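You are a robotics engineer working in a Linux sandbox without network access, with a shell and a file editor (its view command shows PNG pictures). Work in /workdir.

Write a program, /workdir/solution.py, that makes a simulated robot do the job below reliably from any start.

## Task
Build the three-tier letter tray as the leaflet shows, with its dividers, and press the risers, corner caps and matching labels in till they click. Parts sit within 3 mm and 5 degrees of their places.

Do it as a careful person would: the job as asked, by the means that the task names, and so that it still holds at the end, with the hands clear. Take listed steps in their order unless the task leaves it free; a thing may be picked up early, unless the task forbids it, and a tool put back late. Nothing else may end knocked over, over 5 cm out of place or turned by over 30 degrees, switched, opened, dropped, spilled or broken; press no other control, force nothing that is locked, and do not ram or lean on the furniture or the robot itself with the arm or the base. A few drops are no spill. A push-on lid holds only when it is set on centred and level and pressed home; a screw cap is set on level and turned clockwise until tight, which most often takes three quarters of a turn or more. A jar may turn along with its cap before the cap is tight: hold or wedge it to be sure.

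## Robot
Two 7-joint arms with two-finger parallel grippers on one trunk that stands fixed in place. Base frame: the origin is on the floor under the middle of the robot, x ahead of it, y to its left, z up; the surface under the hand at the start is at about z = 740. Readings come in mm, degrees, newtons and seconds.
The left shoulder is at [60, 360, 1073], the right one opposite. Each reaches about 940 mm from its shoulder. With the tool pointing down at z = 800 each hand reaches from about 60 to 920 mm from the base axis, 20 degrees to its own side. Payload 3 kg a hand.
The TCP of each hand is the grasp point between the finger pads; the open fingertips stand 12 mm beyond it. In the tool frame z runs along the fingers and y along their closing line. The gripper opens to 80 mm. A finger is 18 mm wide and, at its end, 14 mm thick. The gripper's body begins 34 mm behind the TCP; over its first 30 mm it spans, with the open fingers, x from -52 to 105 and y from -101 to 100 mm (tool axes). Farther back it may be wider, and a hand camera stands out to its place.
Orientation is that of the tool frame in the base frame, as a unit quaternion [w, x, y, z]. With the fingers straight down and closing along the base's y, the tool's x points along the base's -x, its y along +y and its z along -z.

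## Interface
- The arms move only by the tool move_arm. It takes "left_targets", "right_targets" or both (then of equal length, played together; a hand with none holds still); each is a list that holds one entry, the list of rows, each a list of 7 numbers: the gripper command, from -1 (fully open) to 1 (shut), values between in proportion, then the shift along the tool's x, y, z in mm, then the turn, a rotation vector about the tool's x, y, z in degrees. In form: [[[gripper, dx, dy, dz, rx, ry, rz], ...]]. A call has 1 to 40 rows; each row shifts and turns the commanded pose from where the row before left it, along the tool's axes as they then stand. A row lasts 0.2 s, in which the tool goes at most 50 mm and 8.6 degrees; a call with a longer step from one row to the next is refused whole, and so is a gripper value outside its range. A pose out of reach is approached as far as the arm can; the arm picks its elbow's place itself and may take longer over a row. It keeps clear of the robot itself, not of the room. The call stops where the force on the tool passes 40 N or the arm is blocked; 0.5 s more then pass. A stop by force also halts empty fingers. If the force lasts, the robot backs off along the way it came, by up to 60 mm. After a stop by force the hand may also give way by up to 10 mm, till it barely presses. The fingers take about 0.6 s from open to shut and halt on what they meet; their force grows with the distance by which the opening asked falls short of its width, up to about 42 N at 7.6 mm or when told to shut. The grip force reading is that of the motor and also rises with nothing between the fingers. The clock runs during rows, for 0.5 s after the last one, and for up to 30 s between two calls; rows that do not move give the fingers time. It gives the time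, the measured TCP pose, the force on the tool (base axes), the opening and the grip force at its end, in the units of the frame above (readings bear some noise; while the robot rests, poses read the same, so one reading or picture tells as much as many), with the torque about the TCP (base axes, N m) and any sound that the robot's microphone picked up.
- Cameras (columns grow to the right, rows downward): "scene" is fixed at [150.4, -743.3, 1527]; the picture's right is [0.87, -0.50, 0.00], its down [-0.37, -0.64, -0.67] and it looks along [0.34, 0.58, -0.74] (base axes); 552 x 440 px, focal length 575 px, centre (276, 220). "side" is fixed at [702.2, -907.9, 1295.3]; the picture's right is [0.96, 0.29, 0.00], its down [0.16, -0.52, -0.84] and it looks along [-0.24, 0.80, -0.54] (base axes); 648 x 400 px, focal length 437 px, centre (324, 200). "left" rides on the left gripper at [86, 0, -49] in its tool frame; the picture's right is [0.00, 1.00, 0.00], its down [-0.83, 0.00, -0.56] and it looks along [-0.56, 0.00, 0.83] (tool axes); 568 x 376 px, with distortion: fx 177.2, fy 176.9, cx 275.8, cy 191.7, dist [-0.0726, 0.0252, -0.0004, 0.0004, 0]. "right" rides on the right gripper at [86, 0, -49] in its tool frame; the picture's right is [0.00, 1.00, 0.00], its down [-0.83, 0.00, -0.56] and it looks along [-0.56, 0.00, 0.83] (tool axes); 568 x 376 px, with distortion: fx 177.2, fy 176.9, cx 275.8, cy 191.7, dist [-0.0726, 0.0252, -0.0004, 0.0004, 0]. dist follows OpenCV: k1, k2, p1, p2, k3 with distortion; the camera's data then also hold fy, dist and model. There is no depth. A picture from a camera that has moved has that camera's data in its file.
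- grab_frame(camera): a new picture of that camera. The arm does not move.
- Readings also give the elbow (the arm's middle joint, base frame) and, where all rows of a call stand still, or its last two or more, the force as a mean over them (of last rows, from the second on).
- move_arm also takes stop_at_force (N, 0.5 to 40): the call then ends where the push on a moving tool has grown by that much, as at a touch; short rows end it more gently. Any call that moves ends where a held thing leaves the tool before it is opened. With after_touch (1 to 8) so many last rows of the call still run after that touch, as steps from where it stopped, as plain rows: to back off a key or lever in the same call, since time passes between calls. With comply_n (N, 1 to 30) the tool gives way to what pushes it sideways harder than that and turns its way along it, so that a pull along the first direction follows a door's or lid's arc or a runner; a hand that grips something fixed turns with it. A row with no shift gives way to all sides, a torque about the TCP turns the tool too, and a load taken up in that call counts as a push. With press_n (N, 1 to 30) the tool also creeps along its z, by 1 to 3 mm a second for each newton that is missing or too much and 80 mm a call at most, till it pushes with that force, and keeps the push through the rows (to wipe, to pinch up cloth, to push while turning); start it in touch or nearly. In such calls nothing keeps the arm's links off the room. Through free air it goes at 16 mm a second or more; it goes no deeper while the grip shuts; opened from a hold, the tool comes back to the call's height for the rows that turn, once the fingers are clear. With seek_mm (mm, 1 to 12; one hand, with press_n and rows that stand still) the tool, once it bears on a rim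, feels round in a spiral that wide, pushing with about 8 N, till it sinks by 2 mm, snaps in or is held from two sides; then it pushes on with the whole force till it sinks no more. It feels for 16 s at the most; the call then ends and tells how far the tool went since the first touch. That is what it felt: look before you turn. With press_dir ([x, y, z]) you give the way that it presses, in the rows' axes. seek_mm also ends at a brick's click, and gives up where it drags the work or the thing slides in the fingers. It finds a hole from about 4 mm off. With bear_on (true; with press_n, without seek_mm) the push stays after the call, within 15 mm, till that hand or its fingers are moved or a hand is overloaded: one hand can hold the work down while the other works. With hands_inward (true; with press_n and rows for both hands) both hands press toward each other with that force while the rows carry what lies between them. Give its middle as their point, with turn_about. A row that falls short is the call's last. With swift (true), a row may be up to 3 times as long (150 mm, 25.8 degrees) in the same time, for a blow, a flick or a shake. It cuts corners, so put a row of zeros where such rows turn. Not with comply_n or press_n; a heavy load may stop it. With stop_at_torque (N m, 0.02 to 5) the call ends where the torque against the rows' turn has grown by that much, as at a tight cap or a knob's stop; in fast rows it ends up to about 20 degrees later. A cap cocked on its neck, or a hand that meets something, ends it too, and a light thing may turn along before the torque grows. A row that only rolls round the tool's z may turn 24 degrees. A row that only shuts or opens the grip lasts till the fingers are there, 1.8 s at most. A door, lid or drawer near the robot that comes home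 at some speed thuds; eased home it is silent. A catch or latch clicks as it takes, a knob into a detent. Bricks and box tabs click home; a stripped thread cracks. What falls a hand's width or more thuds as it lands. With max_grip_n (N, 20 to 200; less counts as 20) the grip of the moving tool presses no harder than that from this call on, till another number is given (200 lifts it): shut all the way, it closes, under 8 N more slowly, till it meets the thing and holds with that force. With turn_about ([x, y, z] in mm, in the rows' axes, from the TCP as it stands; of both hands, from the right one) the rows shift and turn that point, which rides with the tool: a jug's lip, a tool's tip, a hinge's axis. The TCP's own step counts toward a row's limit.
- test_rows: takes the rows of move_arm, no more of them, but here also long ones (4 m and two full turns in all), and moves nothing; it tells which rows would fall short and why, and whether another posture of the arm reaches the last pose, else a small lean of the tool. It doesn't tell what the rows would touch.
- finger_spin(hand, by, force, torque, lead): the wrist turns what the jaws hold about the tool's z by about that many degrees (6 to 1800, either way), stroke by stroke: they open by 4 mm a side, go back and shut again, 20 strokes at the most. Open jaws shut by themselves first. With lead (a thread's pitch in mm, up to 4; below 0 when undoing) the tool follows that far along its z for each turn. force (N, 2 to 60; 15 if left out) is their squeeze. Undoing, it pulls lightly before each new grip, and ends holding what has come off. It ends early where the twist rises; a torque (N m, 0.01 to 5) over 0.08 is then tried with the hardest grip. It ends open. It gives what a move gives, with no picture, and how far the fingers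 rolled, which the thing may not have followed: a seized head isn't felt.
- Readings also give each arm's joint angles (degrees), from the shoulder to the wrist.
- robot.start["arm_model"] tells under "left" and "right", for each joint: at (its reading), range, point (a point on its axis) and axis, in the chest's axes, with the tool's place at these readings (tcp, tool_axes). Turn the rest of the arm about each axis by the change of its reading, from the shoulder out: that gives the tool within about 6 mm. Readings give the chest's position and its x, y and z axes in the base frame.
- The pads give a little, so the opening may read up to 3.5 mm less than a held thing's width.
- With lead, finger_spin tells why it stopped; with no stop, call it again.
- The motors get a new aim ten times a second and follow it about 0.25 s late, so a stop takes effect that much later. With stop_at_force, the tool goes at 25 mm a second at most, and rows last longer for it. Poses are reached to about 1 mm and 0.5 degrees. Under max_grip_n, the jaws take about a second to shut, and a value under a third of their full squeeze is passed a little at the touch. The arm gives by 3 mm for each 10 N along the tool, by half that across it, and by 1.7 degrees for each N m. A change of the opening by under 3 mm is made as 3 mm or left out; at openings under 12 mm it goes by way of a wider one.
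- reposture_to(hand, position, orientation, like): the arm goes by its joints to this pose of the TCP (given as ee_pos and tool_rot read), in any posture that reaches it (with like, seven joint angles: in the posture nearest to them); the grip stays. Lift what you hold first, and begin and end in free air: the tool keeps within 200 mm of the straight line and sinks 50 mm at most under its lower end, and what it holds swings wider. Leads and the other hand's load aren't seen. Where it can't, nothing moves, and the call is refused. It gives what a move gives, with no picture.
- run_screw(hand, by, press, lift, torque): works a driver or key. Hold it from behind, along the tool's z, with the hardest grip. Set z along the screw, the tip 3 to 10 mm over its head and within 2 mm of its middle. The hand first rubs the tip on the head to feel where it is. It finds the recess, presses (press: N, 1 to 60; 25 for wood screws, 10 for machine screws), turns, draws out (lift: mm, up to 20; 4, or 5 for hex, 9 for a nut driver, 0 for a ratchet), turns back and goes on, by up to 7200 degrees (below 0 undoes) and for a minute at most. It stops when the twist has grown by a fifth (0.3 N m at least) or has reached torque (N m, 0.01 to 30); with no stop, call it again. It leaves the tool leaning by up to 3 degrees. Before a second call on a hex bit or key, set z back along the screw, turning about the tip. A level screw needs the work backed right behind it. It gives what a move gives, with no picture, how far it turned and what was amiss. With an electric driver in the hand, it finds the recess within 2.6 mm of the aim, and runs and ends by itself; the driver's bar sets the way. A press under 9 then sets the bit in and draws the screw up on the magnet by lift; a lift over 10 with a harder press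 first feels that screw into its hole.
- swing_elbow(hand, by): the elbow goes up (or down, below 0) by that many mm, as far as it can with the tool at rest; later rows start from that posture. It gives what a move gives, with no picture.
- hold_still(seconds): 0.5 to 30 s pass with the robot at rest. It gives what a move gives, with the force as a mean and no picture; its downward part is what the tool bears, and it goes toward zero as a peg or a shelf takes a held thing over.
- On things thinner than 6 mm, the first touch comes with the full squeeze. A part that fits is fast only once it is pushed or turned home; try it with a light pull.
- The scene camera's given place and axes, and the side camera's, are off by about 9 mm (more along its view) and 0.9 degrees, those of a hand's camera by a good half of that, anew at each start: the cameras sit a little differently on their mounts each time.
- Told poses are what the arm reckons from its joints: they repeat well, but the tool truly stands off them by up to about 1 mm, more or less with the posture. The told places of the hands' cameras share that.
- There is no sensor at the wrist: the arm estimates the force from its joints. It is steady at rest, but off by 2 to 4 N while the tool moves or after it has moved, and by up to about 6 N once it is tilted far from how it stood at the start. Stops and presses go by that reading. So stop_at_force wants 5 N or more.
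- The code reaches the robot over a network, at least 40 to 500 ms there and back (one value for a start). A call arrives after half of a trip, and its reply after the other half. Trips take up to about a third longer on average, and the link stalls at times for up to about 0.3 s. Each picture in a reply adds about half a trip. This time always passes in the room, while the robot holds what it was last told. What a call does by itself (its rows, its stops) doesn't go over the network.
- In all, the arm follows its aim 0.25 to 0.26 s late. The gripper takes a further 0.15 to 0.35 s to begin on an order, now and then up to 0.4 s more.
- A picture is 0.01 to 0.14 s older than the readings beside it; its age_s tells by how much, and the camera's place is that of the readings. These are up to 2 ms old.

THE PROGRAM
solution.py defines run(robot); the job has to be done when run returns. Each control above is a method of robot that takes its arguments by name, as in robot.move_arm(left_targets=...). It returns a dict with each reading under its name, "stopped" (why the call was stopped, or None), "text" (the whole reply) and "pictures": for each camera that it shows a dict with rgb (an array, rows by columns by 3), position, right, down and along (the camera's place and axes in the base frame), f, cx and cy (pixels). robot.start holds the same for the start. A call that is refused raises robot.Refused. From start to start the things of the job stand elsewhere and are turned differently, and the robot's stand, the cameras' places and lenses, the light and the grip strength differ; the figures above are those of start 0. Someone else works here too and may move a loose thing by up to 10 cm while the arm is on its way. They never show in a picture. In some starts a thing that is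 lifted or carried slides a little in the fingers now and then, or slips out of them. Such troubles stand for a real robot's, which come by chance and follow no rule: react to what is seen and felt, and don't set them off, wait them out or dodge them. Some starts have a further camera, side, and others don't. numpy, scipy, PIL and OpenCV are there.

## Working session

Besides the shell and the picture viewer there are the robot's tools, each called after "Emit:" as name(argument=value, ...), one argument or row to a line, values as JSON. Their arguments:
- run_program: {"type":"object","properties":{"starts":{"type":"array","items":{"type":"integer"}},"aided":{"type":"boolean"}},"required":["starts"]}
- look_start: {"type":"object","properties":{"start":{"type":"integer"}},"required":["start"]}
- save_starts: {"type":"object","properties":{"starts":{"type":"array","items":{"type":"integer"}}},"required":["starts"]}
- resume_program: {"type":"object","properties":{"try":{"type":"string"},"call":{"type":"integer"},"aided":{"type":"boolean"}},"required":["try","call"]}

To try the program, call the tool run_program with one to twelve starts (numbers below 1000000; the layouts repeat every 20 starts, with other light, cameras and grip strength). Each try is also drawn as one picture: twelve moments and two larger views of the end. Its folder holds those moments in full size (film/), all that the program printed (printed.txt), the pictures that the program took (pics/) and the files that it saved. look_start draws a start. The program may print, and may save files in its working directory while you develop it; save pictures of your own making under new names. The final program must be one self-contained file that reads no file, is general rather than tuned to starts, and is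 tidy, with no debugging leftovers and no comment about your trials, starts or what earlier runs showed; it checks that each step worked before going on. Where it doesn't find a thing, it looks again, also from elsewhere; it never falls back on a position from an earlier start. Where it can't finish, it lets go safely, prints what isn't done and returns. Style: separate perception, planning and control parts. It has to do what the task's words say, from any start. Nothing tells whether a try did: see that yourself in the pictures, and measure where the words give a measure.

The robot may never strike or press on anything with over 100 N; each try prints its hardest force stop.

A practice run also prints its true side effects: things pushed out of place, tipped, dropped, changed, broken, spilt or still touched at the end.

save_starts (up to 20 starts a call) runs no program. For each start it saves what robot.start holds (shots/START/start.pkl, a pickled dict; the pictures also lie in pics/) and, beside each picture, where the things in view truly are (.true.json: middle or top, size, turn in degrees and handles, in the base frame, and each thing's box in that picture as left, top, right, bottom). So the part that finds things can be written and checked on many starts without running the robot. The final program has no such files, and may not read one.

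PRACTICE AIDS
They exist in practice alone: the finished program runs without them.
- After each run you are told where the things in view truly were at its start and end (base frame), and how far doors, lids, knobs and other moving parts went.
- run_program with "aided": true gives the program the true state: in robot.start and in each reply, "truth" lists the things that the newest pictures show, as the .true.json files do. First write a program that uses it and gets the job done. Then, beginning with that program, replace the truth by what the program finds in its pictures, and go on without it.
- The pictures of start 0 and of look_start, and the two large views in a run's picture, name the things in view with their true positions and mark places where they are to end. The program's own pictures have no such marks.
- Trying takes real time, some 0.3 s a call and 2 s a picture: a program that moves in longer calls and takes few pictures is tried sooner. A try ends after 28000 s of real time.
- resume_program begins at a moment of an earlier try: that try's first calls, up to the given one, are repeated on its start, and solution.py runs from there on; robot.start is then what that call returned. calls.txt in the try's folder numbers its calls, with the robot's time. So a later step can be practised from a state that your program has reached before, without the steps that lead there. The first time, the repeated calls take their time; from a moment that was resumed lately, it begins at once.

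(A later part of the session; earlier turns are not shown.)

```bash
cd /workdir && cat src/30_scene.py
```

```text
TABLE_MIDDLE, TABLE_REACH = (520.0, 0.0), (250.0, 600.0)
STANDING = (5, 5, 0.05, 0.1, 0.1, 2)        # how far the guess for a thing that rests at a known height may be off
INVENTORY = {"teal tray": (TRAY, 1), "orange tray": (TRAY, 1), "cream tray": (RIBBED_TRAY, 1), "rack": (RACK, 2),
             "teal label": (LABEL, 1), "orange label": (LABEL, 1), "cream label": (LABEL, 1), "riser": (RISER, 8),
             "cap": (CAP, 4), "divider": (DIVIDER, 2), "leaflet": (LEAFLET, 1)}
SMALL = (RISER, CAP, LABEL, DIVIDER)


class Scene:
    """What is known of the things on the table."""

    def __init__(self):
        self.things = []
        self.bare = []              # spots on the table where nothing unknown lies

    def add(self, name, local, parent=None):
        self.things.append(Thing(name, INVENTORY[name][0], local, parent))
        return self.things[-1]

    def all(self, name):
        return [thing for thing in self.things if thing.name.endswith(name)]

    def __getitem__(self, name):
        return self.all(name)[0]

    def copy(self):
        other = Scene()
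        other.things = [copy.copy(thing) for thing in self.things]
        for thing in other.things:
            if thing.parent in self.things:
                thing.parent = other.things[self.things.index(thing.parent)]
        return other

    def missing(self):
        return [name for name, (_, count) in INVENTORY.items() for _ in range(count - len(self.all(name)))]

    def spare(self, name):
        return [thing for thing in self.all(name) if not thing.fitted]

    def strays(self):
        """The small parts that are in no rack and no seat."""
        return [t for t in self.things if t.parent is None and t.shape in SMALL]

    def family(self, thing):
        """A thing with all that stands in it."""
        return [thing] + [t for child in self.things if child.parent is thing for t in self.family(child)]

    def apart_from(self, *things):
        return [(t.shape, t.pose) for t in self.things if t not in things]

    def floor_under(self, point):
        """The height at which something that falls at this point comes to rest."""
        floors = [TABLE_Z]
        for thing in self.all("tray") + self.all("rack"):
            box = thing.shape.boxes[0]
            if (np.abs(apply(inv(thing.pose), (*point[:2], TABLE_Z))[:2]) < box[:2, 1]).all():
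                floors.append(thing.pose[2, 3] + box[2, 1])
        return max(floors)


def best_views(views, shape, where, count):
    """The views that show most of a shape from closest by."""
    points = apply(where, shape.skin[::1 + len(shape.skin) // 40])
    merits = [view.sees(points).mean() ** 2 / norm(view.camera[:3, 3] - points.mean(0)) for view in views]
    return [views[i] for i in np.argsort(merits)[::-1][:count] if merits[i] > 0]


def colour_at(views, points):
    return np.median(np.vstack([view.colours(points) for view in views]), axis=0)


def warmth(rgb):
    """How much redder than blue a colour is, on a log scale that brightness does not change."""
    return np.log((np.maximum(rgb[..., 0], 0) + 8) / (np.maximum(rgb[..., 2], 0) + 8))


def colour_name(rgb):
    return "teal" if rgb[0] < 0.75 * rgb[1] else "orange" if warmth(rgb) > 0.8 else "cream"


def search_table(shape, z, turn, views, count):
    """Fits of a shape that stands anywhere on the table, each with its views, best first and no two alike."""
    guess = pose((*TABLE_MIDDLE, z))
    top = shape.edges.only(shape.edges.point[:, 2] > -1)
    found = []
    for place in sweep([(level_edges(top.moved(guess), 150), views)], guess, TABLE_REACH, turn, 5.0, count):
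        near = best_views(views, shape, place, 3)
        if near:
            found.append((locate([(shape, SELF)], place, near, 10, 4, (5, 5, 1.5, 0.15, 0.15, 2)), near))
    found.sort(key=lambda entry: -entry[0].merit)
    return [(fit, near) for i, (fit, near) in enumerate(found)
            if fit.score > 0.5 and all(norm(fit.pose[:2, 3] - f.pose[:2, 3]) > 170 for f, _ in found[:i])]


def find_trays(scene, views):
    for fit, near in search_table(TRAY, TABLE_Z, 180, views, 10):
        floor = apply(fit.pose, [(x, y, TRAY_FLOOR) for x in (-40, 0, 40) for y in (-60, 0, 60)])
        colour = colour_name(colour_at(near, floor))
        if not scene.all(colour + " tray"):
            scene.add(colour + " tray", levelled(fit.pose, TABLE_Z + TEAL_FEET * (colour == "teal")))


def find_racks(scene, views):
    for fit, near in search_table(RACK, TABLE_Z + RACK_SIZE[2], 90, views, 8):
        place = levelled(fit.pose, TABLE_Z + RACK_SIZE[2])
        known = scene.all("tray") + scene.all("rack")
        if len(scene.all("rack")) < 2 and all(norm(t.pose[:2, 3] - place[:2, 3]) > 120 for t in known):
            scene.add("rack", place)


def agreement(views, group, others=()):
    """The share of a group's visible edges that the views confirm."""
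    matches = [match_group(view, group, others, 2) for view in views]
    return sum(m.agreeing for m in matches) / max(sum(m.share.sum() for m in matches), 5.0)


def stands_at(scene, shape, where, views):
    """Whether the views show a part of this shape in just this place."""
    return any(Fit([(shape, SELF)], where, [view], (1.5, 1.5, 1, 0.5, 0.5, 0.5), FINE,
                   [(t.shape, t.pose) for t in scene.all("rack") + scene.all("tray")]).merit > 0.45
               for view in best_views(views, shape, where, 2))


def rack_seats(row):
    """What a rack with its holes in this row has seats for, and where."""
    return ([(RISER if x < 50 else CAP, pose((x, row, 0))) for x in RACK_HOLES]
            + [(DIVIDER, pose((RACK_DIVIDER, -row, -RACK_DEPTH)))]
            + [(LABEL, pose((x, -row, -RACK_DEPTH))) for x in RACK_LABELS])


def empty_seats(scene, rack):
    return [(shape, seat) for shape, seat in rack_seats(rack.row)
            if all(norm(t.local[:3, 3] - seat[:3, 3]) > 10 for t in scene.family(rack)[1:])]


def find_rack_contents(scene, rack, views):
    """Tell which way round a rack stands, and which of its seats hold a riser, a divider or a label."""
    near = best_views(views, RACK, rack.pose, 4)
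    if len(scene.family(rack)) == 1:
        ways = itertools.product((rack.pose, rack.pose @ pose(yaw=180)), (-RACK_ROW, RACK_ROW))
        rack.pose, rack.row = max(ways, key=lambda way: agreement(
            near, [(shape, way[0] @ seat) for shape, seat in rack_seats(way[1]) if shape is not CAP], [(RACK, way[0])]))
    for shape, seat in empty_seats(scene, rack):
        where = rack.pose @ seat
        if shape is LABEL and stands_at(scene, shape, where, near):
            top = apply(where, [(x, 0, LABEL_SIZE[2]) for x in range(-20, 21, 5)])
            scene.add(colour_name(colour_at(best_views(near, shape, where, 2), top)) + " label", seat, rack)
        elif shape in (RISER, DIVIDER) and stands_at(scene, shape, where, near):
            scene.add("riser" if shape is RISER else "divider", seat, rack)


def find_leaflet(scene, views):
    middle = np.mean([rack.pose[:2, 3] for rack in scene.all("rack")], axis=0)
    guess = pose((middle[0] + 260, middle[1], TABLE_Z)) @ twist([0, 0, 0, 0, LEAFLET_LEAN, 0])
    near = best_views(views, LEAFLET, guess, 6)
    low = LEAFLET.edges.point[:, 2] < 2
    sides = LEAFLET.edges.only(np.flatnonzero(~low)[::3])
    fits = [Fit([(LEAFLET, SELF)], place @ pose(shift), near, (10, 10, 1, 0.1, 1, 2), COARSE)
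            for place in sweep([(LEAFLET.edges.only(low).moved(guess), near)], guess, (110, 240), 35, 4.0, 6)
            for shift in best_shifts([(view, sides.moved(place), place) for view in near], (0, 200, 0), 3.0, 2)]
    best = max(fits, key=lambda fit: fit.merit)
    if best.score > 0.6:
        scene.add("leaflet", best.pose)


def masked_mean(values, mask, radii, cell):
    """The mean of the unmasked values in a ring about each cell, and the share of the ring that is unmasked."""
    reach = int(radii[1] / cell)
    distance = cell * np.hypot(*np.mgrid[-reach:reach + 1, -reach:reach + 1])
    ring = ((distance >= radii[0]) & (distance <= radii[1])).astype(np.float32)
    share, total = (cv2.filter2D(a.astype(np.float32), -1, ring / ring.sum()) for a in (mask, values * mask))
    return total / np.maximum(share, 1e-3), share


def brown_spots(scene, views, middle, reach, count, cell=2.0):
    """Places that the views show as a small spot of warmer colour than what is around it, clearest first."""
    blockers = [(t.shape, t.pose, 2.0) for t in scene.things if t.shape not in (RACK, RISER, CAP)]
    xs, ys = (np.arange(m - r, m + r + 1, cell) for m, r in zip(middle, np.broadcast_to(reach, 2)))
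    grid = np.stack(np.meshgrid(xs, ys, middle[2:], indexing="ij"), -1)[:, :, 0]
    total, weight = np.zeros(grid.shape[:2]), np.full(grid.shape[:2], 0.02)
    for view in views:
        eye = view.camera[:3, 3]
        distance = norm(grid - eye)
        seen = distance < 480
        behind = grid + (grid - eye) * 10 / (eye[2] - grid[..., 2:])
        seen[seen] = view.sees(behind[seen], blockers, hand_margin=3)
        warm = np.minimum(warmth(view.sample(view.project(grid))), 1.2)
        inner, inner_share = masked_mean(warm, seen, (0, 6.5), cell)
        outer, outer_share = masked_mean(warm, seen, (14, 20), cell)
        trust = (inner_share > 0.7) * (outer_share > 0.3) * (250 / distance) ** 4
        total += trust * (inner - outer)
        weight += trust
    contrast = total / weight
    peaks = highest_peaks(contrast * (contrast == maximum_filter(contrast, int(16 / cell))), count)
    return [grid[tuple(peak)] for peak in peaks if contrast[tuple(peak)] > 0.35
            and all(norm(cap.middle - grid[tuple(peak)]) > 18 for cap in scene.all("cap"))]


def refit(scene, thing, views, reach=8.0, turn=3.0):
    """Whether a thing, with all that stands in it, is near its known pose. If so, that pose is brought up to date."""
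    family, frame = scene.family(thing), pose(thing.pose[:3, 3])
    members = [(t.shape, inv(frame) @ t.pose) for t in family]
    fit = locate(members, frame, views, reach, turn, STANDING, scene.apart_from(*family))
    if fit.score > 0.5:
        thing.root.pose = levelled(fit.pose, frame[2, 3]) @ inv(frame) @ thing.root.pose
    return fit.score > 0.5


def find_moved(scene, thing, views):
    """Whether a tray or a rack is found within a hand's length of its known pose."""
    root, start = thing.root, thing.root.pose
    on_root = inv(start) @ thing.pose
    edges = level_edges(thing.shape.edges.moved(thing.pose), 150)
    for place in sweep([(edges, views)], thing.pose, 130, 90 if thing.shape in TRAYS else 45, 4.0, 6):
        root.pose = place @ inv(on_root)
        if refit(scene, thing, views):
            return True
    root.pose = start
    return False


def calibrate_on(scene, views):
    """Refine a camera's mount from the trays and racks that several of its views show."""
    things = scene.all("tray") + scene.all("rack")
    heights = [thing.pose[2, 3] for thing in things]
    sightings = [(thing, [view for view in views if norm(view.camera[:3, 3] - thing.pose[:3, 3]) < 450
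                          and view.sees(apply(thing.pose, thing.shape.skin[::20])).mean() > 0.6]) for thing in things]
    mount, score = calibrate(views, [sighting for sighting in sightings if len(sighting[1]) > 1])
    for thing, z in zip(things, heights):
        thing.pose = levelled(thing.pose, z)
    return mount, score


def between_pads(shape, held):
    local = apply(held, shape.skin)
    return ((np.abs(local[:, :2]) < (PAD_X + 2, 30)).all(1) & (local[:, 2] < PAD_TIP)).any()


def fit_in_hand(part, view, others, play):
    """Fit a held part, which may be off by play (mm and degrees). One view cannot tell how far off a round part is."""
    x, _, z = apply(inv(view.tool), part.middle) - view.mount[:3, 3]
    frame = view.tool @ pitched(np.degrees(np.arctan2(x, z)))
    spread = np.array(play, float)
    spread[2] *= 0.05 if part.shape in (RISER, CAP) else 1
    fit = Fit([(part.shape, inv(frame) @ part.pose)], frame, [view], spread, FINE, others)
    return fit, fit.pose @ inv(frame) @ part.pose


def refit_held(scene, part, view):
    """Whether a part shows in the fingers, and where. The pads leave it free to slide down and to turn between them."""
    members, others = [(part.shape, part.local)], scene.apart_from(part)
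    sag = 3.0 if part.shape in TRAYS else 0.5
    best, where = fit_in_hand(part, view, others, (1.0, 0.2, 1.0, sag, 1.5, 0.2))
    to_beat = 1.15 * best.merit
    plumb = view.tool @ pitched(np.degrees(np.arctan2(-view.tool[2, 0], -view.tool[2, 2])))
    for turn in (0, -6, 6, -12, 12, -20, 20, -30, 30) * bool(best.score < 0.8):
        slid = shifted(view.tool, 18 * plumb[:3, 2]) @ pitched(turn)
        edges = visible_edges(view, [(part.shape, slid @ part.local)], ())
        edges = edges.only(slice(None, None, 1 + len(edges.point) // 80))
        for shift in best_shifts([(view, edges, plumb)], (3, 0, 22), 1.0, 2 if turn else 4):
            guess = shifted(slid, plumb[:3, :3] @ shift)
            if between_pads(part.shape, inv(view.tool) @ guess @ part.local):
                fit = Fit(members, guess, [view], (0.3, 0.2, 2, sag, 3, 0.3), FINE, others)
                if fit.merit > to_beat:
                    best, where, to_beat = fit, fit.pose @ part.local, fit.merit
    if best.score > 0.5:
        part.pose = where
    return best.score > 0.5


class BrownPatch:
    """The part of a picture round a cap, split into what is brown and what is not."""

    ZOOM, HALF = 3, 36
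    HULLS = [np.vstack([Edges.ring((0, 0, z), r, step=r / 4).point for z, r in profile])
             for profile in ([(0, 8.7), (8.5, 8.7), (10.7, 7.7), (11.6, 5.7)], [(0, 3.5), (2 - PIN, 3.5), (-PIN, 2.6)])]

    def __init__(self, view, near, others):
        self.view, self.corner = view, view.project(near) - self.HALF
        steps = np.arange(2 * self.HALF * self.ZOOM) / self.ZOOM
        pixels = self.corner + np.stack(np.meshgrid(steps, steps), -1)
        colours = cv2.GaussianBlur(view.sample(pixels), (0, 0), 1.5)
        coarse = pixels[1::self.ZOOM, 1::self.ZOOM]
        at_cap, beyond = (view.on_level(coarse.reshape(-1, 2), z) for z in (near[2], near[2] - 12))
        open_to_view = (view.sees(at_cap, [(s, p, 0.5) for s, p in others]) & (norm(at_cap - near) < 24)
                        & view.sees(beyond, [(s, p, 1.5) for s, p in others if s not in (RACK, RISER, LEAFLET)]))
        self.valid = np.kron(open_to_view.reshape(coarse.shape[:2]), np.ones((self.ZOOM, self.ZOOM), bool))
        warm = warmth(colours)
        plain, brown = np.percentile(warm[self.valid], (35, 95)) if self.valid.any() else (0, 0)
        self.brown = self.valid & (warm > plain + max(0.25, 0.6 * (brown - plain)))

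    def overlap(self, where):
        """How many cells are both brown and covered by a cap at this pose, and how many are either."""
        drawn = np.zeros(self.brown.shape, np.uint8)
        for hull in self.HULLS:
            pixels = (self.view.project(apply(where, hull)) - self.corner) * self.ZOOM
            cv2.fillConvexPoly(drawn, cv2.convexHull(np.rint(16 * pixels).astype(np.int32)), 1, shift=4)
        drawn = (drawn > 0) & self.valid
        return np.count_nonzero(drawn & self.brown), np.count_nonzero(drawn | self.brown)


CAP_RESTS = (0, 53, 90, 180)            # its tilt on its pin, on pin and rim, on its side, on its head


def fit_cap(scene, cap, views, tilts=CAP_RESTS):
    """How well the views show a stray cap near its known place, and the pose in which it rests."""
    near = np.r_[cap.middle[:2], scene.floor_under(cap.middle) + 10]
    patches = [BrownPatch(view, near, scene.apart_from(cap)) for view in views]
    seen = [p.view.on_level(p.corner + np.argwhere(p.brown)[:, ::-1] / p.ZOOM, near[2]) for p in patches]
    middle = np.median(np.vstack(seen + [near[None]]), axis=0)[:2]

    def placed(values, rest):
        return shifted(pose(yaw=6 * values[2]) @ rest, (*values[:2], 0))

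    def misfit(values, rest):
        both, either = np.sum([patch.overlap(placed(values, rest)) for patch in patches], axis=0)
        return 1 - both / max(either, 500)

    results = []
    for tilt in tilts:
        rest = resting(CAP, pitched(tilt), (-3 * np.sin(np.radians(tilt)), 0), scene.floor_under(middle))
        starts = [np.r_[middle, turn / 6] for turn in (range(0, 360, 20) if tilt % 180 else [0])]
        for start in sorted(starts, key=lambda values: misfit(values, rest))[:3]:
            found = minimize(misfit, start, (rest,), "Nelder-Mead", options=dict(
                initial_simplex=start + np.r_[np.zeros((1, 3)), 2 * np.eye(3)], xatol=0.1, fatol=0.002))
            results.append((1 - found.fun, placed(found.x * (1, 1, tilt % 180 > 0), rest)))
    return max(results, key=lambda result: result[0])


def find_caps(scene, views):
    """Add the caps that are not known yet: those in the racks' holes, and strays that want a closer look."""
    for spot in brown_spots(scene, views, (*TABLE_MIDDLE, TABLE_Z + 19), (280, 560), 6)[:4 - len(scene.all("cap"))]:
        holes = [(seat, rack) for rack in scene.all("rack") for shape, seat in empty_seats(scene, rack)
                 if shape is CAP and norm((rack.pose @ seat)[:2, 3] - spot[:2]) < 7]
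        scene.add("cap", *(holes[0] if holes else [pose((*spot[:2], TABLE_Z + PIN))])).sure = bool(holes)


def lying(shape):
    """How a fallen riser, label or divider is turned when it lies along x."""
    return pitched(90) @ pose(yaw=0 if shape is RISER else 90)


def sweep_lying(shape, views, middle, floor, reach, cell, count):
    """The poses near middle at which the views best show a part that lies on the height floor."""
    where = resting(shape, lying(shape), middle[:2], floor)
    frame = pose(apply(where, shape.middle))
    edges = level_edges(shape.edges_from(apply(inv(where), frame[:3, 3] + 300 * UP)).moved(where), 80)
    if shape is not RISER:
        edges = edges.only(edges.point[:, 2] > floor + 1)
    return [place @ inv(frame) @ where for place in sweep([(edges, views)], frame, reach, 180, cell, count)]


def fit_lying(scene, part, views, guesses, leans=((0, 0),)):
    """How well the views show a lying part near one of the guesses, perhaps leaning on something, and its pose."""
    others, results = scene.apart_from(part), []
    for guess, (about_x, about_y) in itertools.product(guesses, leans):
        middle = apply(guess, part.shape.middle)
        where = resting(part.shape, guess @ inv(lying(part.shape)) @ twist([0, 0, 0, about_x, about_y, 0])
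                        @ lying(part.shape), middle[:2], scene.floor_under(middle))
        frame, leaning = pose(apply(where, part.shape.middle)), bool(about_x or about_y)
        fit = Fit([(part.shape, inv(frame) @ where)], frame, views,
                  (5, 5, 4, 8, 8, 5) if leaning else (3, 3, 0.05, 0.1, 0.1, 5), COARSE if leaning else FINE, others)
        results.append((fit.merit * (0.85 if leaning else 1), fit.pose @ inv(frame) @ where))
    return max(results, key=lambda result: result[0])


def fit_fallen(scene, part, views):
    """How well close views show a riser, label or divider lying near its known place, and its pose."""
    guesses = sweep_lying(part.shape, [view.without(scene.apart_from(part)) for view in views], part.middle,
                          scene.floor_under(part.middle), 35, 1.5, 4)
    merit, where = fit_lying(scene, part, views, guesses)
    if merit < 0.7:
        leans = [(0, angle) for angle in (-30, -15, 15, 30)] + [(angle, 0) for angle in (-20, -8, 8, 20)] * (
            part.shape is not RISER)
        merit, where = max((merit, where), fit_lying(scene, part, views, guesses, leans), key=lambda r: r[0])
    if part.shape is RISER:
        x, y, _ = -where[2, :3]
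        return merit, where @ pose(yaw=np.degrees(np.arctan2(y, x)))
    return merit, text_upright(where, views) if part.shape is LABEL else where


def text_upright(where, views):
    """This pose of a lying label or the one with top and bottom swapped, whichever has the lettering near its top."""
    face = LABEL_SIZE[1] / 2 * np.sign(where[2, 1])

    def lettering(way):
        band = apply(way, [(x, face, z) for x in np.arange(-16, 16.1, 0.7) for z in (18, 20, 21.5)])
        return sum(np.log(np.maximum(view.colours(band).sum(1), 1)).std() for view in views)

    return max(where, where @ twist([0, 0, LABEL_SIZE[2], 0, 180, 0]), key=lettering)


def likely_places(scene, part, views):
    """Poses near which the views suggest that a lost part lies, likeliest first."""
    stands = [t for t in scene.all("rack") + scene.all("tray") if scene.floor_under(t.middle) > TABLE_Z + 8]
    areas = {round(scene.floor_under(t.middle)): (t.middle[:2] if t.shape in TRAYS else TABLE_MIDDLE,
                                                  130 if t.shape in TRAYS else (250, 300)) for t in stands}
    areas[TABLE_Z + 2] = (TABLE_MIDDLE, (280, 580))
    if part.shape is CAP:
        return [pose(spot) for floor, (middle, reach) in sorted(areas.items(), reverse=True)
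                for spot in brown_spots(scene, views, (*middle, floor + 15), reach, 8)
                if abs(scene.floor_under(spot) - floor) < 5]
    blanked, found = [view.without(scene.apart_from(part)) for view in views], []
    for floor, (middle, reach) in areas.items():
        for guess in sweep_lying(part.shape, blanked, middle, floor, reach, 3.0, 12):
            near = best_views(views, part.shape, guess, 3)
            if near and abs(scene.floor_under(apply(guess, part.shape.middle)) - floor) < 13:
                found.append(fit_lying(scene, part, near, [guess]))
    found.sort(key=lambda result: -result[0])
    middles = [apply(where, part.shape.middle) for _, where in found]
    return [where for i, (_, where) in enumerate(found) if all(norm(middles[i] - m) > 35 for m in middles[:i])]


def bare_spots(scene, views):
    """Places on the table where the views show nothing but known things."""
    xs, ys = np.arange(310.0, 641, 5), np.arange(-520.0, 521, 5)
    busy = np.max([view.without(scene.apart_from()).edge_grid(xs, ys, TABLE_Z).max(0) for view in views], axis=0)
    busy = cv2.blur((busy > 128).astype(np.float32), (15, 15))
    return [np.array([xs[i], ys[j]]) for i in range(6, len(xs) - 6, 4) for j in range(6, len(ys) - 6, 4)
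            if busy[i, j] < 0.15]
```

```bash
cd /workdir && cat src/40_planning.py
```

```text
# ======================================================================== planning

SIDES = {"left": 1, "right": -1}
OPPOSITE = {"left": "right", "right": "left"}
WRIST_RANGE, STEEPEST = 150.0, 55.0
ROOMY = 15.0                # a gap beyond this is as good as any
JAW_ROOM = 12.0             # how much wider than a part the jaws stand before and after they hold it

# The leaflet's steps, part by part: which part goes into which tray, and where.
Step = collections.namedtuple("Step", "name tray seat")


def tier(colour, corner_part):
    return ([Step(colour + " label", colour + " tray", pose((0, POCKET_Y, POCKET_FLOOR)))]
            + [Step(corner_part, colour + " tray", pose((*corner, TRAY_HEIGHT))) for corner in CORNERS])


ON_RISERS = pose((0, 0, TRAY_HEIGHT + RISER_BODY))
STEPS = [*tier("teal", "riser"), Step("orange tray", "teal tray", ON_RISERS),
         *tier("orange", "riser"), Step("cream tray", "orange tray", ON_RISERS),
         *tier("cream", "cap"), *(Step("divider", "cream tray", pose((0, y, TRAY_FLOOR))) for y in SLOT_YS)]


def shoulder(side):
    return np.array([60.0, 360.0 * SIDES[side], 1073.0])


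def wrist_of(tool):
    return tool[:3, 3] - 210 * tool[:3, 2]


def wrist_middle(side, tool):
    """The heading that a tool in this place has when the wrist is in the middle of its range."""
    x, y, _ = wrist_of(tool) - shoulder(side)
    return np.degrees(np.arctan2(y, x)) - 45.0 * SIDES[side]


def wrist_turn(side, tool):
    return wrap(heading(tool) - wrist_middle(side, tool))


def strain(side, tool):
    """How awkward a pose is for an arm: 0 if easy, infinite if out of its range."""
    reach = norm((wrist_of(tool) - shoulder(side))[:2])
    turn = abs(wrist_turn(side, tool))
    across = -tool[1, 3] * SIDES[side]
    if turn > WRIST_RANGE or not 230 < reach < 780 or across > 300:
        return np.inf
    return max(0, turn - 100) / 40 + max(0, reach - 520) / 100 + max(0, 330 - reach) / 50 + max(0, across - 100) / 50


def work_strain(side, tool):
    """The same for a pose in which a part is taken up or pushed home, which goes best with the tool upright."""
    tilt = norm(lean(tool))
    return strain(side, tool) + tilt / 10 if tilt < STEEPEST else np.inf


def between(side, stops, step, turn=8.0):
    """Poses that follow on from the first stop through the others, with the wrist going the way that it can."""
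    spans = [np.r_[t[:3, 3], wrist_middle(side, t) + wrist_turn(side, t), lean(t)] for t in stops]
    poses = []
    for a, b in zip(spans, spans[1:]):
        count = np.ceil(max(norm(b[:3] - a[:3]) / step, (abs(b[3] - a[3]) + norm(b[4:] - a[4:])) / turn, 1e-6))
        poses += [nudged(tool_pose(c[:3], c[3]), [0, 0, 0, *c[4:]]) for c in np.linspace(a, b, int(count) + 1)[1:]]
    return poses


def backed_off(tool, distance):
    return tool @ pose((0, 0, -distance))


def viewpoint(eye, yaw=0.0, pitch=20.0):
    """The tool's pose that puts its camera at eye."""
    tool = tool_pose((0, 0, 0), yaw, pitch)
    return shifted(tool, eye - (tool @ NOMINAL_MOUNT)[:3, 3])


class Obstacles:
    """All that a hand must keep clear of."""

    def __init__(self, placed_shapes):
        self.points = np.vstack([apply(where, shape.skin) for shape, where in placed_shapes] + [[0, 0, 0]])
        self.known = {}

    def gap(self, shape, where, beside=False):
        """How far a shape is from the obstacles; with beside, only from those that reach up to it."""
        bottom = lowest(shape, where)
        local = apply(inv(where), self.points[self.points[:, 2] > bottom - 0.7] if beside else self.points)
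        near = ((local > shape.low - ROOMY - 5) & (local < shape.high + ROOMY + 5)).all(1)
        above_table = ROOMY if beside and bottom > TABLE_Z + 0.7 else bottom - TABLE_Z
        return min(shape.distance(local[near]), above_table)

    def hand_gap(self, side, tool, opening):
        """The least gap of the fingers, the hand and the wrist, up to ROOMY."""
        toward = apply(inv(tool), shoulder(side))
        wrist = tool @ pose(yaw=np.degrees(np.arctan2(toward[1], toward[0])))
        gap = ROOMY
        for shape, where, margin in ((HAND, tool, 2), (fingers(round(opening)), tool, 0), (WRIST, wrist, 2)):
            if gap > 0:
                gap = min(gap, self.gap(shape, where, beside=not margin) - margin)
        return gap

    def cost(self, side, tool, opening):
        """What speaks against bringing a hand straight down to this pose; infinite if it cannot be done."""
        key = (side, round(opening), *np.round(tool[:3].ravel(), 1))
            cost, gap = work_strain(side, tool), ROOMY
            for height in (0, 15, 40, 80, 140):
                if np.isfinite(cost) and gap > 1:
                    gap = min(gap, self.hand_gap(side, raised(tool, height), opening))
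            self.known[key] = cost + tightness(gap)

    def clear_height(self, side, tool, opening):
        """This pose, raised if need be till the hand has room."""
        while self.hand_gap(side, tool, opening) < ROOMY - 3:
            tool = raised(tool, 15)
        return tool

    def route(self, side, start, end, opening, load=None):
        """Stops that lead up from start, across as low as is safe, and down to end. load is (shape, in the tool)."""
        def clear(tool):
            carried = load is None or self.gap(load[0], tool @ load[1]) >= ROOMY - 3
            return carried and self.hand_gap(side, tool, opening) >= ROOMY - 5

        halfway = between(side, [start, end], 20.0)
        halfway = halfway[len(halfway) // 2]
        detour = shifted(halfway, (min(start[0, 3], end[0, 3], 400.0) - halfway[0, 3], 0, 0))
        for z in max(start[2, 3], end[2, 3], TABLE_Z + 75) + np.arange(0, 300, 15):
            for corners in ([start, end], [start, detour, end]):
                stops = [at_height(corner, z) for corner in corners]
                if all(clear(tool) for tool in between(side, stops, 20.0)[::-1] + stops[:1]):
                    return stops + [end]
        raise Trouble(f"there is no free way for the {side} arm")


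def tightness(gap):
    return 20 / gap - 20 / ROOMY if gap > 1 else np.inf


# A hold is the tool's pose in a part's own frame and the opening that the jaws read there.
# Only a hold from the top leaves the part free to go into its seat.
Hold = collections.namedtuple("Hold", "tool width cost from_top")
ALL_ROUND, ALONG, ACROSS, LEANS = range(0, 360, 15), (0, 180), (90, 270), (0, -12, 12, -24, 24)
ON_HEAD, ON_SIDE, ASKEW = [pitched(180)], [pitched(-90)], [pitched(-53)]
ON_FACE = [pose(yaw=turn) @ pitched(-90) for turn in ACROSS]


def holds(width, tips, yaws, pitches=(0,), spots=((0, 0),), rests=None, cost=0.0):
    """Holds over some spots, with the fingertips down to the height tips, on a part that stands or rests like this."""
    found = []
    for rest, spot, yaw, pitch in itertools.product(rests or [SELF], spots, yaws, pitches):
        depth = FINGER_TIP * np.cos(np.radians(pitch)) + PAD_X * abs(np.sin(np.radians(pitch)))
        found.append(Hold(rest @ tool_pose((*spot, tips + depth), yaw, pitch), width, cost, rests is None))
    return found


TRAY_HOLDS = [hold for x, side in itertools.product((-WALL_X, WALL_X), (-1, 1))
              for hold in holds(2.8, 6, [90 * side], spots=[(x, -12 * side)])]
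HOLDS = {
    TRAY: TRAY_HOLDS,
    RIBBED_TRAY: TRAY_HOLDS,
    RISER: (holds(13.1, 14, ALL_ROUND, LEANS)
            + holds(13.1, -5, ALONG, LEANS, [(8, 0)], ON_SIDE)
            + holds(13.1, -5, ALONG, LEANS, [(23, 0), (36, 0)], ON_SIDE, cost=1)
            + holds(60.0, -5, ACROSS, (0,), [(23, -4), (23, 0), (23, 4)], ON_SIDE, cost=3)),
    CAP: (holds(16.7, 2.5, ALL_ROUND, LEANS + (-36, 36))
          + holds(6.8, -7, ALONG, (0,), [(-11, 0)], ON_SIDE, cost=1)
          + holds(6.8, 1, ALL_ROUND, rests=ON_HEAD, cost=1)
          + holds(16.7, -9, ALL_ROUND, LEANS, rests=ON_HEAD)
          + holds(16.7, -6, ALONG, LEANS, [(5, 0)], ON_SIDE) + holds(19.0, -6, ACROSS, LEANS, [(2, 0)], ON_SIDE, cost=2)
          + holds(16.7, -5, ALONG, LEANS, [(5, 0)], ASKEW) + holds(19.0, -5, ACROSS, LEANS, [(4, 0)], ASKEW, cost=3)),
    LABEL: (holds(4.1, 13, ALONG, LEANS) + holds(47.0, 13, ACROSS, cost=4)
            + holds(47.0, -1.5, ALONG, (0,), [(2, 0), (6, 0), (14, 0)], ON_FACE)
            + holds(27.0, -1.5, ACROSS, (0,), [(14, 0)], ON_FACE)),
    DIVIDER: (holds(2.3, 24, ALONG, LEANS) + holds(2.3, 24, ALONG, (0,), [(-25, 0), (25, 0)], cost=2)
              + holds(37.0, -0.5, ACROSS, (0,), [(19, -58), (19, 0), (19, 58)], ON_FACE)),
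}
SYMMETRY = {RISER: ALL_ROUND, CAP: ALL_ROUND, LABEL: ALONG, DIVIDER: ALONG, TRAY: (0,), RIBBED_TRAY: (0,)}

# An arm takes a part by a hold and brings it to the pose goal. There the other hand may take it over by a second hold.
Plan = collections.namedtuple("Plan", "cost side hold goal second")


def best_seating(obstacles, side, shape, hold, seat):
    """The best way for a hand to bring what it holds into a seat: its cost, and the part's pose there."""
    best = (np.inf, None)
    for turn in SYMMETRY[shape]:
        where = seat @ pose(yaw=turn)
        if work_strain(side, where @ hold.tool) < best[0]:
            cost = obstacles.cost(side, where @ hold.tool, hold.width + JAW_ROOM)
            best = min(best, (cost, where), key=lambda entry: entry[0])
    return best


def ranked_plans(scene, part, usable, go_on):
    """Plans that begin by taking a part up, cheapest first. go_on gives the further cost, the goal and the second hold."""
    obstacles = Obstacles(scene.apart_from(*scene.family(part)))
    where, ready = part.pose, []
    options = [(hold.cost + work_strain(side, where @ hold.tool), side, hold) for hold in usable for side in SIDES]
    for least, side, hold in sorted((o for o in options if np.isfinite(o[0])), key=lambda option: option[0]):
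        while ready and ready[0].cost <= least:
            yield ready.pop(0)
        cost = hold.cost + obstacles.cost(side, where @ hold.tool, hold.width + JAW_ROOM)
        if np.isfinite(cost):
            more, goal, second = go_on(obstacles, side, hold)
            if np.isfinite(more):
                ready = sorted(ready + [Plan(cost + more, side, hold, goal, second)], key=lambda plan: plan.cost)
    yield from ready


def direct_plans(scene, part, seat):
    """Plans in which one hand brings a part to its seat."""
    return ranked_plans(scene, part, [hold for hold in HOLDS[part.shape] if hold.from_top],
                        lambda obstacles, side, hold: (*best_seating(obstacles, side, part.shape, hold, seat), None))


def meeting_pose(side, giver, taker, place):
    """The pose of a part at which two hands on it, each from its own side, lean alike."""
    half = np.arccos(np.clip(giver[:3, 2] @ taker[:3, 2], -1, 1)) / 2
    inward, down = np.array([0, -SIDES[side] * np.sin(half), 0]), -UP * np.cos(half)
    turn, _ = Rotation.align_vectors([down + inward, down - inward, (-1, 0, 1)],
                                     [giver[:3, 2], taker[:3, 2], giver[:3, 0]], [1, 1, 0.001])
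    return twist([*place, *turn.as_rotvec(degrees=True)])


def handover_plans(scene, part, seat):
    """Plans for a part that lies on its side or head: one hand turns it up, the other takes it from the top."""
    top = max(apply(thing.pose, thing.shape.high)[2] for thing in scene.things if thing.shape is not LEAFLET)
    place = (460, 0, max(top + 100, 920))
    seconds = [hold for hold in HOLDS[part.shape] if hold.from_top and norm(lean(hold.tool)) < 1
               and round(heading(hold.tool)) % 45 == 0]
    seconds += [hold._replace(tool=raised(hold.tool, 6), cost=hold.cost + 1) for hold in seconds if part.shape is not CAP]

    def go_on(obstacles, side, hold):
        best, other = (np.inf, None, None), OPPOSITE[side]
        for second in seconds:
            goal = meeting_pose(side, hold.tool, second.tool, place)
            giver, taker = goal @ hold.tool, goal @ second.tool
            cost = second.cost + strain(side, giver) + strain(other, taker)
            if cost < best[0]:
                hand = Obstacles([(HAND, giver), (fingers(round(hold.width)), giver)])
                cost += tightness(min(hand.hand_gap(other, taker, second.width + JAW_ROOM),
                                      obstacles.hand_gap(side, giver, 80), obstacles.hand_gap(other, taker, 80)))
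            if cost < best[0]:
                cost += best_seating(obstacles, other, part.shape, second, seat)[0]
                best = min(best, (cost, goal, second), key=lambda entry: entry[0])
        return best

    return ranked_plans(scene, part, [hold for hold in HOLDS[part.shape] if not hold.from_top], go_on)


def seating_plans(scene, part, seat):
    return itertools.chain(direct_plans(scene, part, seat), handover_plans(scene, part, seat))


def free_spots(scene, part):
    """Bare spots with room all round, away from the stack and from where a part is now, nearest first."""
    points = np.vstack([apply(where, shape.skin)[:, :2] for shape, where in scene.apart_from(part)])
    room = 35 + norm(part.shape.high - part.shape.low) / 2 * (part.shape in SMALL)
    stack = scene["teal tray"].middle[:2]
    spots = [spot for spot in scene.bare if norm(spot - stack) > 260 and norm(spot - part.middle[:2]) > 40
             and scene.floor_under(spot) == TABLE_Z and norm(points - spot).min() > room]
    return sorted(spots, key=lambda spot: norm(spot - part.middle[:2]))


def best_setting_down(obstacles, side, part, hold, spots):
    """The first of some spots on which a hand can set a part down, turned as it is: the cost, and the part's pose."""
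    for spot in spots:
        goal = resting(part.shape, part.pose, spot, TABLE_Z)
        if obstacles.gap(part.shape, raised(goal, 2), beside=True) > ROOMY - 3:
            cost = obstacles.cost(side, raised(goal @ hold.tool, 2), hold.width + JAW_ROOM)
            if np.isfinite(cost):
                return cost, goal
    return np.inf, None


def shifting_plans(scene, part):
    """Plans that only move a part to a spot where there is more room to take it."""
    spots = free_spots(scene, part)
    return ranked_plans(scene, part, HOLDS[part.shape],
                        lambda obstacles, side, hold: (*best_setting_down(obstacles, side, part, hold, spots), None))


def foreseen(scene, part, steps):
    """The scene as it will be when a part is first wanted, that part in it, and its seat."""
    future = scene.copy()
    for step in steps:
        if step.name == part.name:
            return future, future.things[scene.things.index(part)], future[step.tray].pose @ step.seat
        for other in future.spare(step.name)[:1]:
            other.attach(future[step.tray], step.seat)
            other.fitted = True


def close_viewpoints(obstacles, scene, part):
    """An arm and two poses from which its camera sees a part from close by and from different sides."""
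    size = norm(part.shape.high - part.shape.low)
    points = apply(part.pose, part.shape.wires[::1 + len(part.shape.wires) // 12])
    options = []
    for side, yaw, height in itertools.product(SIDES, range(0, 360, 30), (0, 40, 80, 140, 200)):
        tool = tool_pose(part.middle + (50 + size / 3 + height) * UP, yaw) @ pose((-20, 0, 0))
        eye = (tool @ NOMINAL_MOUNT)[:3, 3]
        hidden = np.any([shape.hides(apply(inv(where), eye), apply(inv(where), points), 0)
                         for shape, where in scene.apart_from(part)], axis=0).mean()
        options.append((height / 40 + 10 * hidden + strain(side, tool), side, tool))
    chosen = []
    for cost, side, tool in sorted(options, key=lambda option: option[0]):
        differs = all(side == s and abs(wrap(heading(tool) - heading(t))) > 55 for s, t in chosen)
        if differs and np.isfinite(cost) and obstacles.cost(side, tool, 80) - strain(side, tool) < 1:
            chosen.append((side, tool))
            if len(chosen) == 2:
                return side, [tool for _, tool in chosen]
    raise Trouble(f"there is no close view of the {part.name}")
```

```bash
cd /workdir && cat src/50_control.py src/55_lookout.py
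```

```text
# ========================================================================= control

GIVE = 0.3                  # mm that the arm gives for each newton


class Arm:
    """One arm with its gripper and camera. Every move is reckoned from where the tool was last measured."""

    def __init__(self, body, side, start):
        self.body, self.side = body, side
        self.read(start)
        self.asked_opening = self.opening
        self.mount = NOMINAL_MOUNT
        self.camera_offset = start["pictures"][side]["position"] - (self.tool @ NOMINAL_MOUNT)[:3, 3]
        self.hold = None
        self.clicked = False

    @property
    def pose(self):
        """What the hand holds has the arm for its parent."""
        return self.tool

    def read(self, reply):
        w, x, y, z = reply[self.side + "_tool_rot"]
        self.tool = pose(reply[self.side + "_ee_pos"])
        self.tool[:3, :3] = Rotation.from_quat([x, y, z, w]).as_matrix()
        self.force = np.array(reply[self.side + "_force"])
        self.opening = reply[self.side + "_opening"]

    def _rows(self, poses):
        command = float(np.clip(1 - self.asked_opening / 40, -1, 1))
        return [[command, *map(float, untwist(inv(a) @ b))] for a, b in zip([self.tool] + poses, poses)]

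    def _play(self, poses, **options):
        """Send the poses as rows; give whether a force cut them short."""
        rows = self._rows(poses)
        for first in range(0, len(rows), 40):
            reply = self.body.call("move_arm", **{self.side + "_targets": [rows[first:first + 40]]}, **options)
            self.clicked |= any(sound in (reply.get("heard") or "") for sound in ("snap", "click"))
            if "left the tool" in (reply["stopped"] or ""):
                raise Trouble("the part slipped out of the fingers")
            if "out of reach" in reply["text"]:
                raise OutOfReach(f"the {self.side} arm fell short")
            if reply["stopped"]:
                return True
        return False

    def can_follow(self, stops):
        rows = self._rows(between(self.side, [self.tool, *stops], 200.0, 40.0))
        return "fall short" not in self.body.call("test_rows", **{self.side + "_targets": [rows[:40]]})["text"]

    def move(self, *stops, step=45.0, **options):
        """Go through free air."""
        poses = between(self.side, [self.tool, *stops], step)
        if self._play(poses + poses[-1:], **options):
            raise Trouble(f"the {self.side} hand met something")

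    def reposture(self, goal, like):
        x, y, z, w = Rotation.from_matrix(goal[:3, :3]).as_quat()
        self.body.call("reposture_to", hand=self.side, position=goal[:3, 3].tolist(), orientation=[w, x, y, z], like=like)

    def settle_at(self, goal, tolerance):
        """Come down to a pose in small steps, each of which makes up for what the last one fell short."""
        self.move(raised(goal, 4), step=5.0, stop_at_force=10)
        for height in (2.5, 1.5, 0.7, 0, 0.7, 0, 0.7, 0):
            self.move(raised(goal, height))
            if height < 1 and norm(difference(goal, self.tool)[:2]) < tolerance:
                break

    def touch(self, depth):
        """Creep down by at most depth; give whether something stopped the tool."""
        return self._play(between(self.side, [self.tool, raised(self.tool, -depth)], 1.0), stop_at_force=5.0)

    def press(self, force):
        """Push straight down and ease off again."""
        self._play([self.tool] * 10, press_n=force, press_dir=(-self.tool[2, :3]).tolist())
        self.ease_off()

    def ease_off(self, more=0.0):
        self._play([raised(self.tool, 0.9 * GIVE * max(self.force[2], 0) + more)] * 2)

    def grip(self, opening):
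        self.asked_opening = opening
        self._play([self.tool])

    def look(self):
        picture = self.body.call("grab_frame", camera=self.side)["pictures"][self.side]
        return View(picture, self.opening, self.mount, self.camera_offset)


class Body:
    """Both arms, moved so that they keep clear of the scene and of each other."""

    def __init__(self, robot, scene):
        self.robot, self.scene = robot, scene
        self.arms = {side: Arm(self, side, robot.start) for side in SIDES}

    def call(self, control, **arguments):
        try:
            reply = getattr(self.robot, control)(**arguments)
        except self.robot.Refused as refusal:
            raise Trouble(f"{control} was refused: {refusal}") from refusal
        for arm in self.arms.values():
            if arm.side + "_ee_pos" in reply:
                arm.read(reply)
        return reply

    def load(self, arm):
        return next((thing for thing in self.scene.things if thing.parent is arm), None)

    def check_loads(self):
        """Note it if a hand has lost what it held."""
        for arm in self.arms.values():
            part = self.load(arm)
            if part and arm.opening < 0.4 * min(arm.hold.width, 7):
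                part.attach(None)
                part.pose = levelled(part.pose, TABLE_Z)
                part.sure = False

    def obstacles(self, arm):
        return Obstacles([(thing.shape, thing.pose) for thing in self.scene.things if thing.root.parent is not arm])

    def travel(self, arm, goal):
        load = self.load(arm)
        arm.move(*self.obstacles(arm).route(arm.side, arm.tool, goal, max(arm.opening, arm.asked_opening),
                                            load and (load.shape, load.local)))

    def stand_aside(self, arm):
        """Leave the middle of the table. An empty hand goes back to its easiest posture; a load stays over the table."""
        side = SIDES[arm.side]
        if self.load(arm):
            self.travel(arm, shifted(arm.tool, (450, 400 * side, 1000) - arm.tool[:3, 3]))
            return
        rest = tool_pose((390, 610 * side, 1050), 35 * side)
        if norm(difference(rest, arm.tool)) > 10:
            clear = backed_off(arm.tool, 120 * (norm(lean(arm.tool)) > 30))
            with contextlib.suppress(OutOfReach):
                arm.move(clear, at_height(clear, max(1000, clear[2, 3])), rest)
            arm.reposture(rest, [-35, -20, 0, 143, 0, 57, 0])

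    def free(self, side):
        """Get the other arm out of the way of this one."""
        self.stand_aside(self.arms[OPPOSITE[side]])
        return self.arms[side]

    def can_do(self, part, plan):
        """Whether the arms, standing aside, can follow a plan."""
        def over(tool):
            return at_height(tool, max(tool[2, 3] + 60, 950))

        arm, grasp, goal = self.arms[plan.side], part.pose @ plan.hold.tool, plan.goal @ plan.hold.tool
        if not arm.can_follow([at_height(grasp, arm.tool[2, 3]), grasp, over(grasp), over(goal), goal]):
            return False
        if plan.second is None:
            return True
        taking = plan.goal @ plan.second.tool
        return self.arms[OPPOSITE[plan.side]].can_follow([backed_off(taking, 150), taking])


# ====================================================================== looking about

# Where a camera looks from: x, y (to the arm's own side), z, the tool's yaw (likewise) and the opening.
TOUR = [(470, 450, 1060, 0, 80), (430, 230, 1060, 0, 30), (490, 90, 1050, -90, 80),
        (540, 190, 990, 0, 50), (350, 190, 990, 0, 80)]
SECOND_TOUR = [(380, 400, 1000, -30, 80), (560, 370, 1000, 20, 50), (450, 290, 970, -90, 80),
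               (560, 60, 1010, -20, 80), (370, 30, 1010, -40, 30)]


class Lookout:
    """Takes the hands' cameras where they are needed and keeps the scene up to date."""

    def __init__(self, body):
        self.body, self.scene = body, body.scene

    def view_from(self, arm, tool):
        self.body.travel(arm, self.body.obstacles(arm).clear_height(arm.side, tool, 80))
        arm.move(arm.tool)
        return arm.look()

    def free_arms(self):
        return [arm for arm in self.body.arms.values() if not self.body.load(arm)]

    def tour(self, stops):
        """Views of the whole table, by side."""
        views = {}
        for arm in self.free_arms():
            self.body.free(arm.side)
            side, views[arm.side] = SIDES[arm.side], []
            for x, y, z, yaw, arm.asked_opening in stops:
                views[arm.side].append(self.view_from(arm, viewpoint((x, y * side, z), yaw * side)))
        return views

    def overlook(self, point):
        """Three views of the table round a point."""
        arm = self.body.free(min(self.free_arms(), key=lambda a: norm(shoulder(a.side) - point)).side)
        arm.asked_opening, side = 80, SIDES[arm.side]
        return [self.view_from(arm, viewpoint((np.clip(point[0] + dx, 350, 560),
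                                               side * np.clip(side * point[1] + dy, -150, 480), z), yaw * side))
                for dx, dy, z, yaw in ((-50, -40, 1060, 0), (20, 60, 1040, -80), (50, -20, 1020, -20))]

    def survey(self):
        """Calibrate the cameras and find everything."""
        for arm in self.body.arms.values():
            self.body.stand_aside(arm)
        views = {side: [] for side in SIDES}
        for stops in (TOUR, SECOND_TOUR):
            for side, new in self.tour(stops).items():
                if not views[side]:
                    self.body.arms[side].mount, _ = find_mount(new)
                views[side] += new
            self.take_stock(views)
            if not self.scene.missing():
                break
        for name in self.scene.missing():
            if INVENTORY[name][0] not in SMALL:
                raise Trouble(f"the {name} is not to be found")
            self.scene.add(name, pose((*TABLE_MIDDLE, TABLE_Z))).sure = False
        self.scene.bare = bare_spots(self.scene, views["left"] + views["right"])

    def take_stock(self, views):
        scene, everywhere = self.scene, views["left"] + views["right"]
        for _ in range(2):
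            if len(scene.all("tray") + scene.all("rack")) < 5:
                find_trays(scene, everywhere)
                find_racks(scene, everywhere)
                for side, arm in self.body.arms.items():
                    arm.mount, _ = calibrate_on(scene, views[side])
        for rack in scene.all("rack"):
            find_rack_contents(scene, rack, everywhere)
        if scene.all("rack") and not scene.all("leaflet"):
            find_leaflet(scene, everywhere)
        find_caps(scene, everywhere)
        for cap in scene.strays():
            if not cap.sure and not self.inspect(cap):
                scene.things.remove(cap)

    def widening_views(self, point):
        """Views of the place round a point, then of the whole table, then of the whole table from elsewhere."""
        yield self.overlook(point)
        for stops in (TOUR, SECOND_TOUR):
            yield sum(self.tour(stops).values(), [])

    def relocate(self, thing):
        """Find a tray or a rack again that is no longer where it was."""
        thing.sure = any(find_moved(self.scene, thing, views) for views in self.widening_views(thing.middle))
        if not thing.sure:
            raise Trouble(f"the {thing.name} is not to be found")

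    def inspect(self, part):
        """Look at a stray from close by; give whether it is there, and note how it lies."""
        side, tools = close_viewpoints(Obstacles(self.scene.apart_from()), self.scene, part)
        arm = self.body.free(side)
        arm.asked_opening = 80
        views = [self.view_from(arm, tool) for tool in tools]
        merit, where = (fit_cap if part.shape is CAP else fit_fallen)(self.scene, part, views)
        part.sure = merit > 0.5
        if part.sure:
            part.pose = where
        return part.sure

    def look_for(self, part, step):
        """Find a small part that is not where it was. It may have dropped into a rack's seat or into that of the step."""
        scene, tried = self.scene, []
        scene.things.remove(part)
        try:
            for views in self.widening_views(part.middle):
                self.check_stands(views)
                seats = [(rack, seat) for rack in scene.all("rack") for shape, seat in empty_seats(scene, rack)
                         if shape is part.shape] + [(scene[step.tray], raised(step.seat, 1))] * (step.name == part.name)
                for stand, seat in seats:
                    if stands_at(scene, part.shape, stand.pose @ seat, views):
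                        part.attach(stand, seat)
                        part.sure = True
                        return
                for where in likely_places(scene, part, views)[:2]:
                    part.attach(None, where)
                    if all(norm(part.middle - point) > 25 for point in tried):
                        tried.append(part.middle)
                        if self.inspect(part):
                            return
            raise Trouble(f"the {part.name} is not to be found")
        finally:
            scene.things.append(part)

    def check_stands(self, views):
        """Bring the poses of the trays and racks that these views show up to date."""
        for thing in self.scene.all("tray") + self.scene.all("rack"):
            if not any(t.parent is thing for t in self.scene.all("tray")):
                near = best_views(views, thing.shape, thing.pose, 2)
                if near and near[0].sees(apply(thing.pose, thing.shape.wires[::9])).mean() > 0.7:
                    if not refit(self.scene, thing, near):
                        find_moved(self.scene, thing, near)

    def catch_up(self, step):
        """Look again for whatever is not sure to be where it was, the large things first."""
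        for thing in sorted(self.scene.things, key=lambda thing: thing.shape in SMALL):
            if not thing.sure and thing.shape in SMALL:
                self.look_for(thing, step)
            elif not thing.sure:
                self.relocate(thing)

    def confirm(self, arm, part):
        """Look at a part from just over its hold; give whether it is there, and bring its pose up to date."""
        view = arm.look()
        if part.shape is CAP and part.parent is None:
            merit, where = fit_cap(self.scene, part, [view], [round(tilt_of(part.pose))])
            part.sure = merit > 0.5
            if part.sure:
                part.pose = where
        elif part.parent is None:
            part.sure = refit(self.scene, part, [view])
        elif refit(self.scene, part.parent, [view]):
            part.sure = stands_at(self.scene, part.shape, part.pose, [view])
        else:
            part.parent.sure = False
            return False
        return part.sure
```

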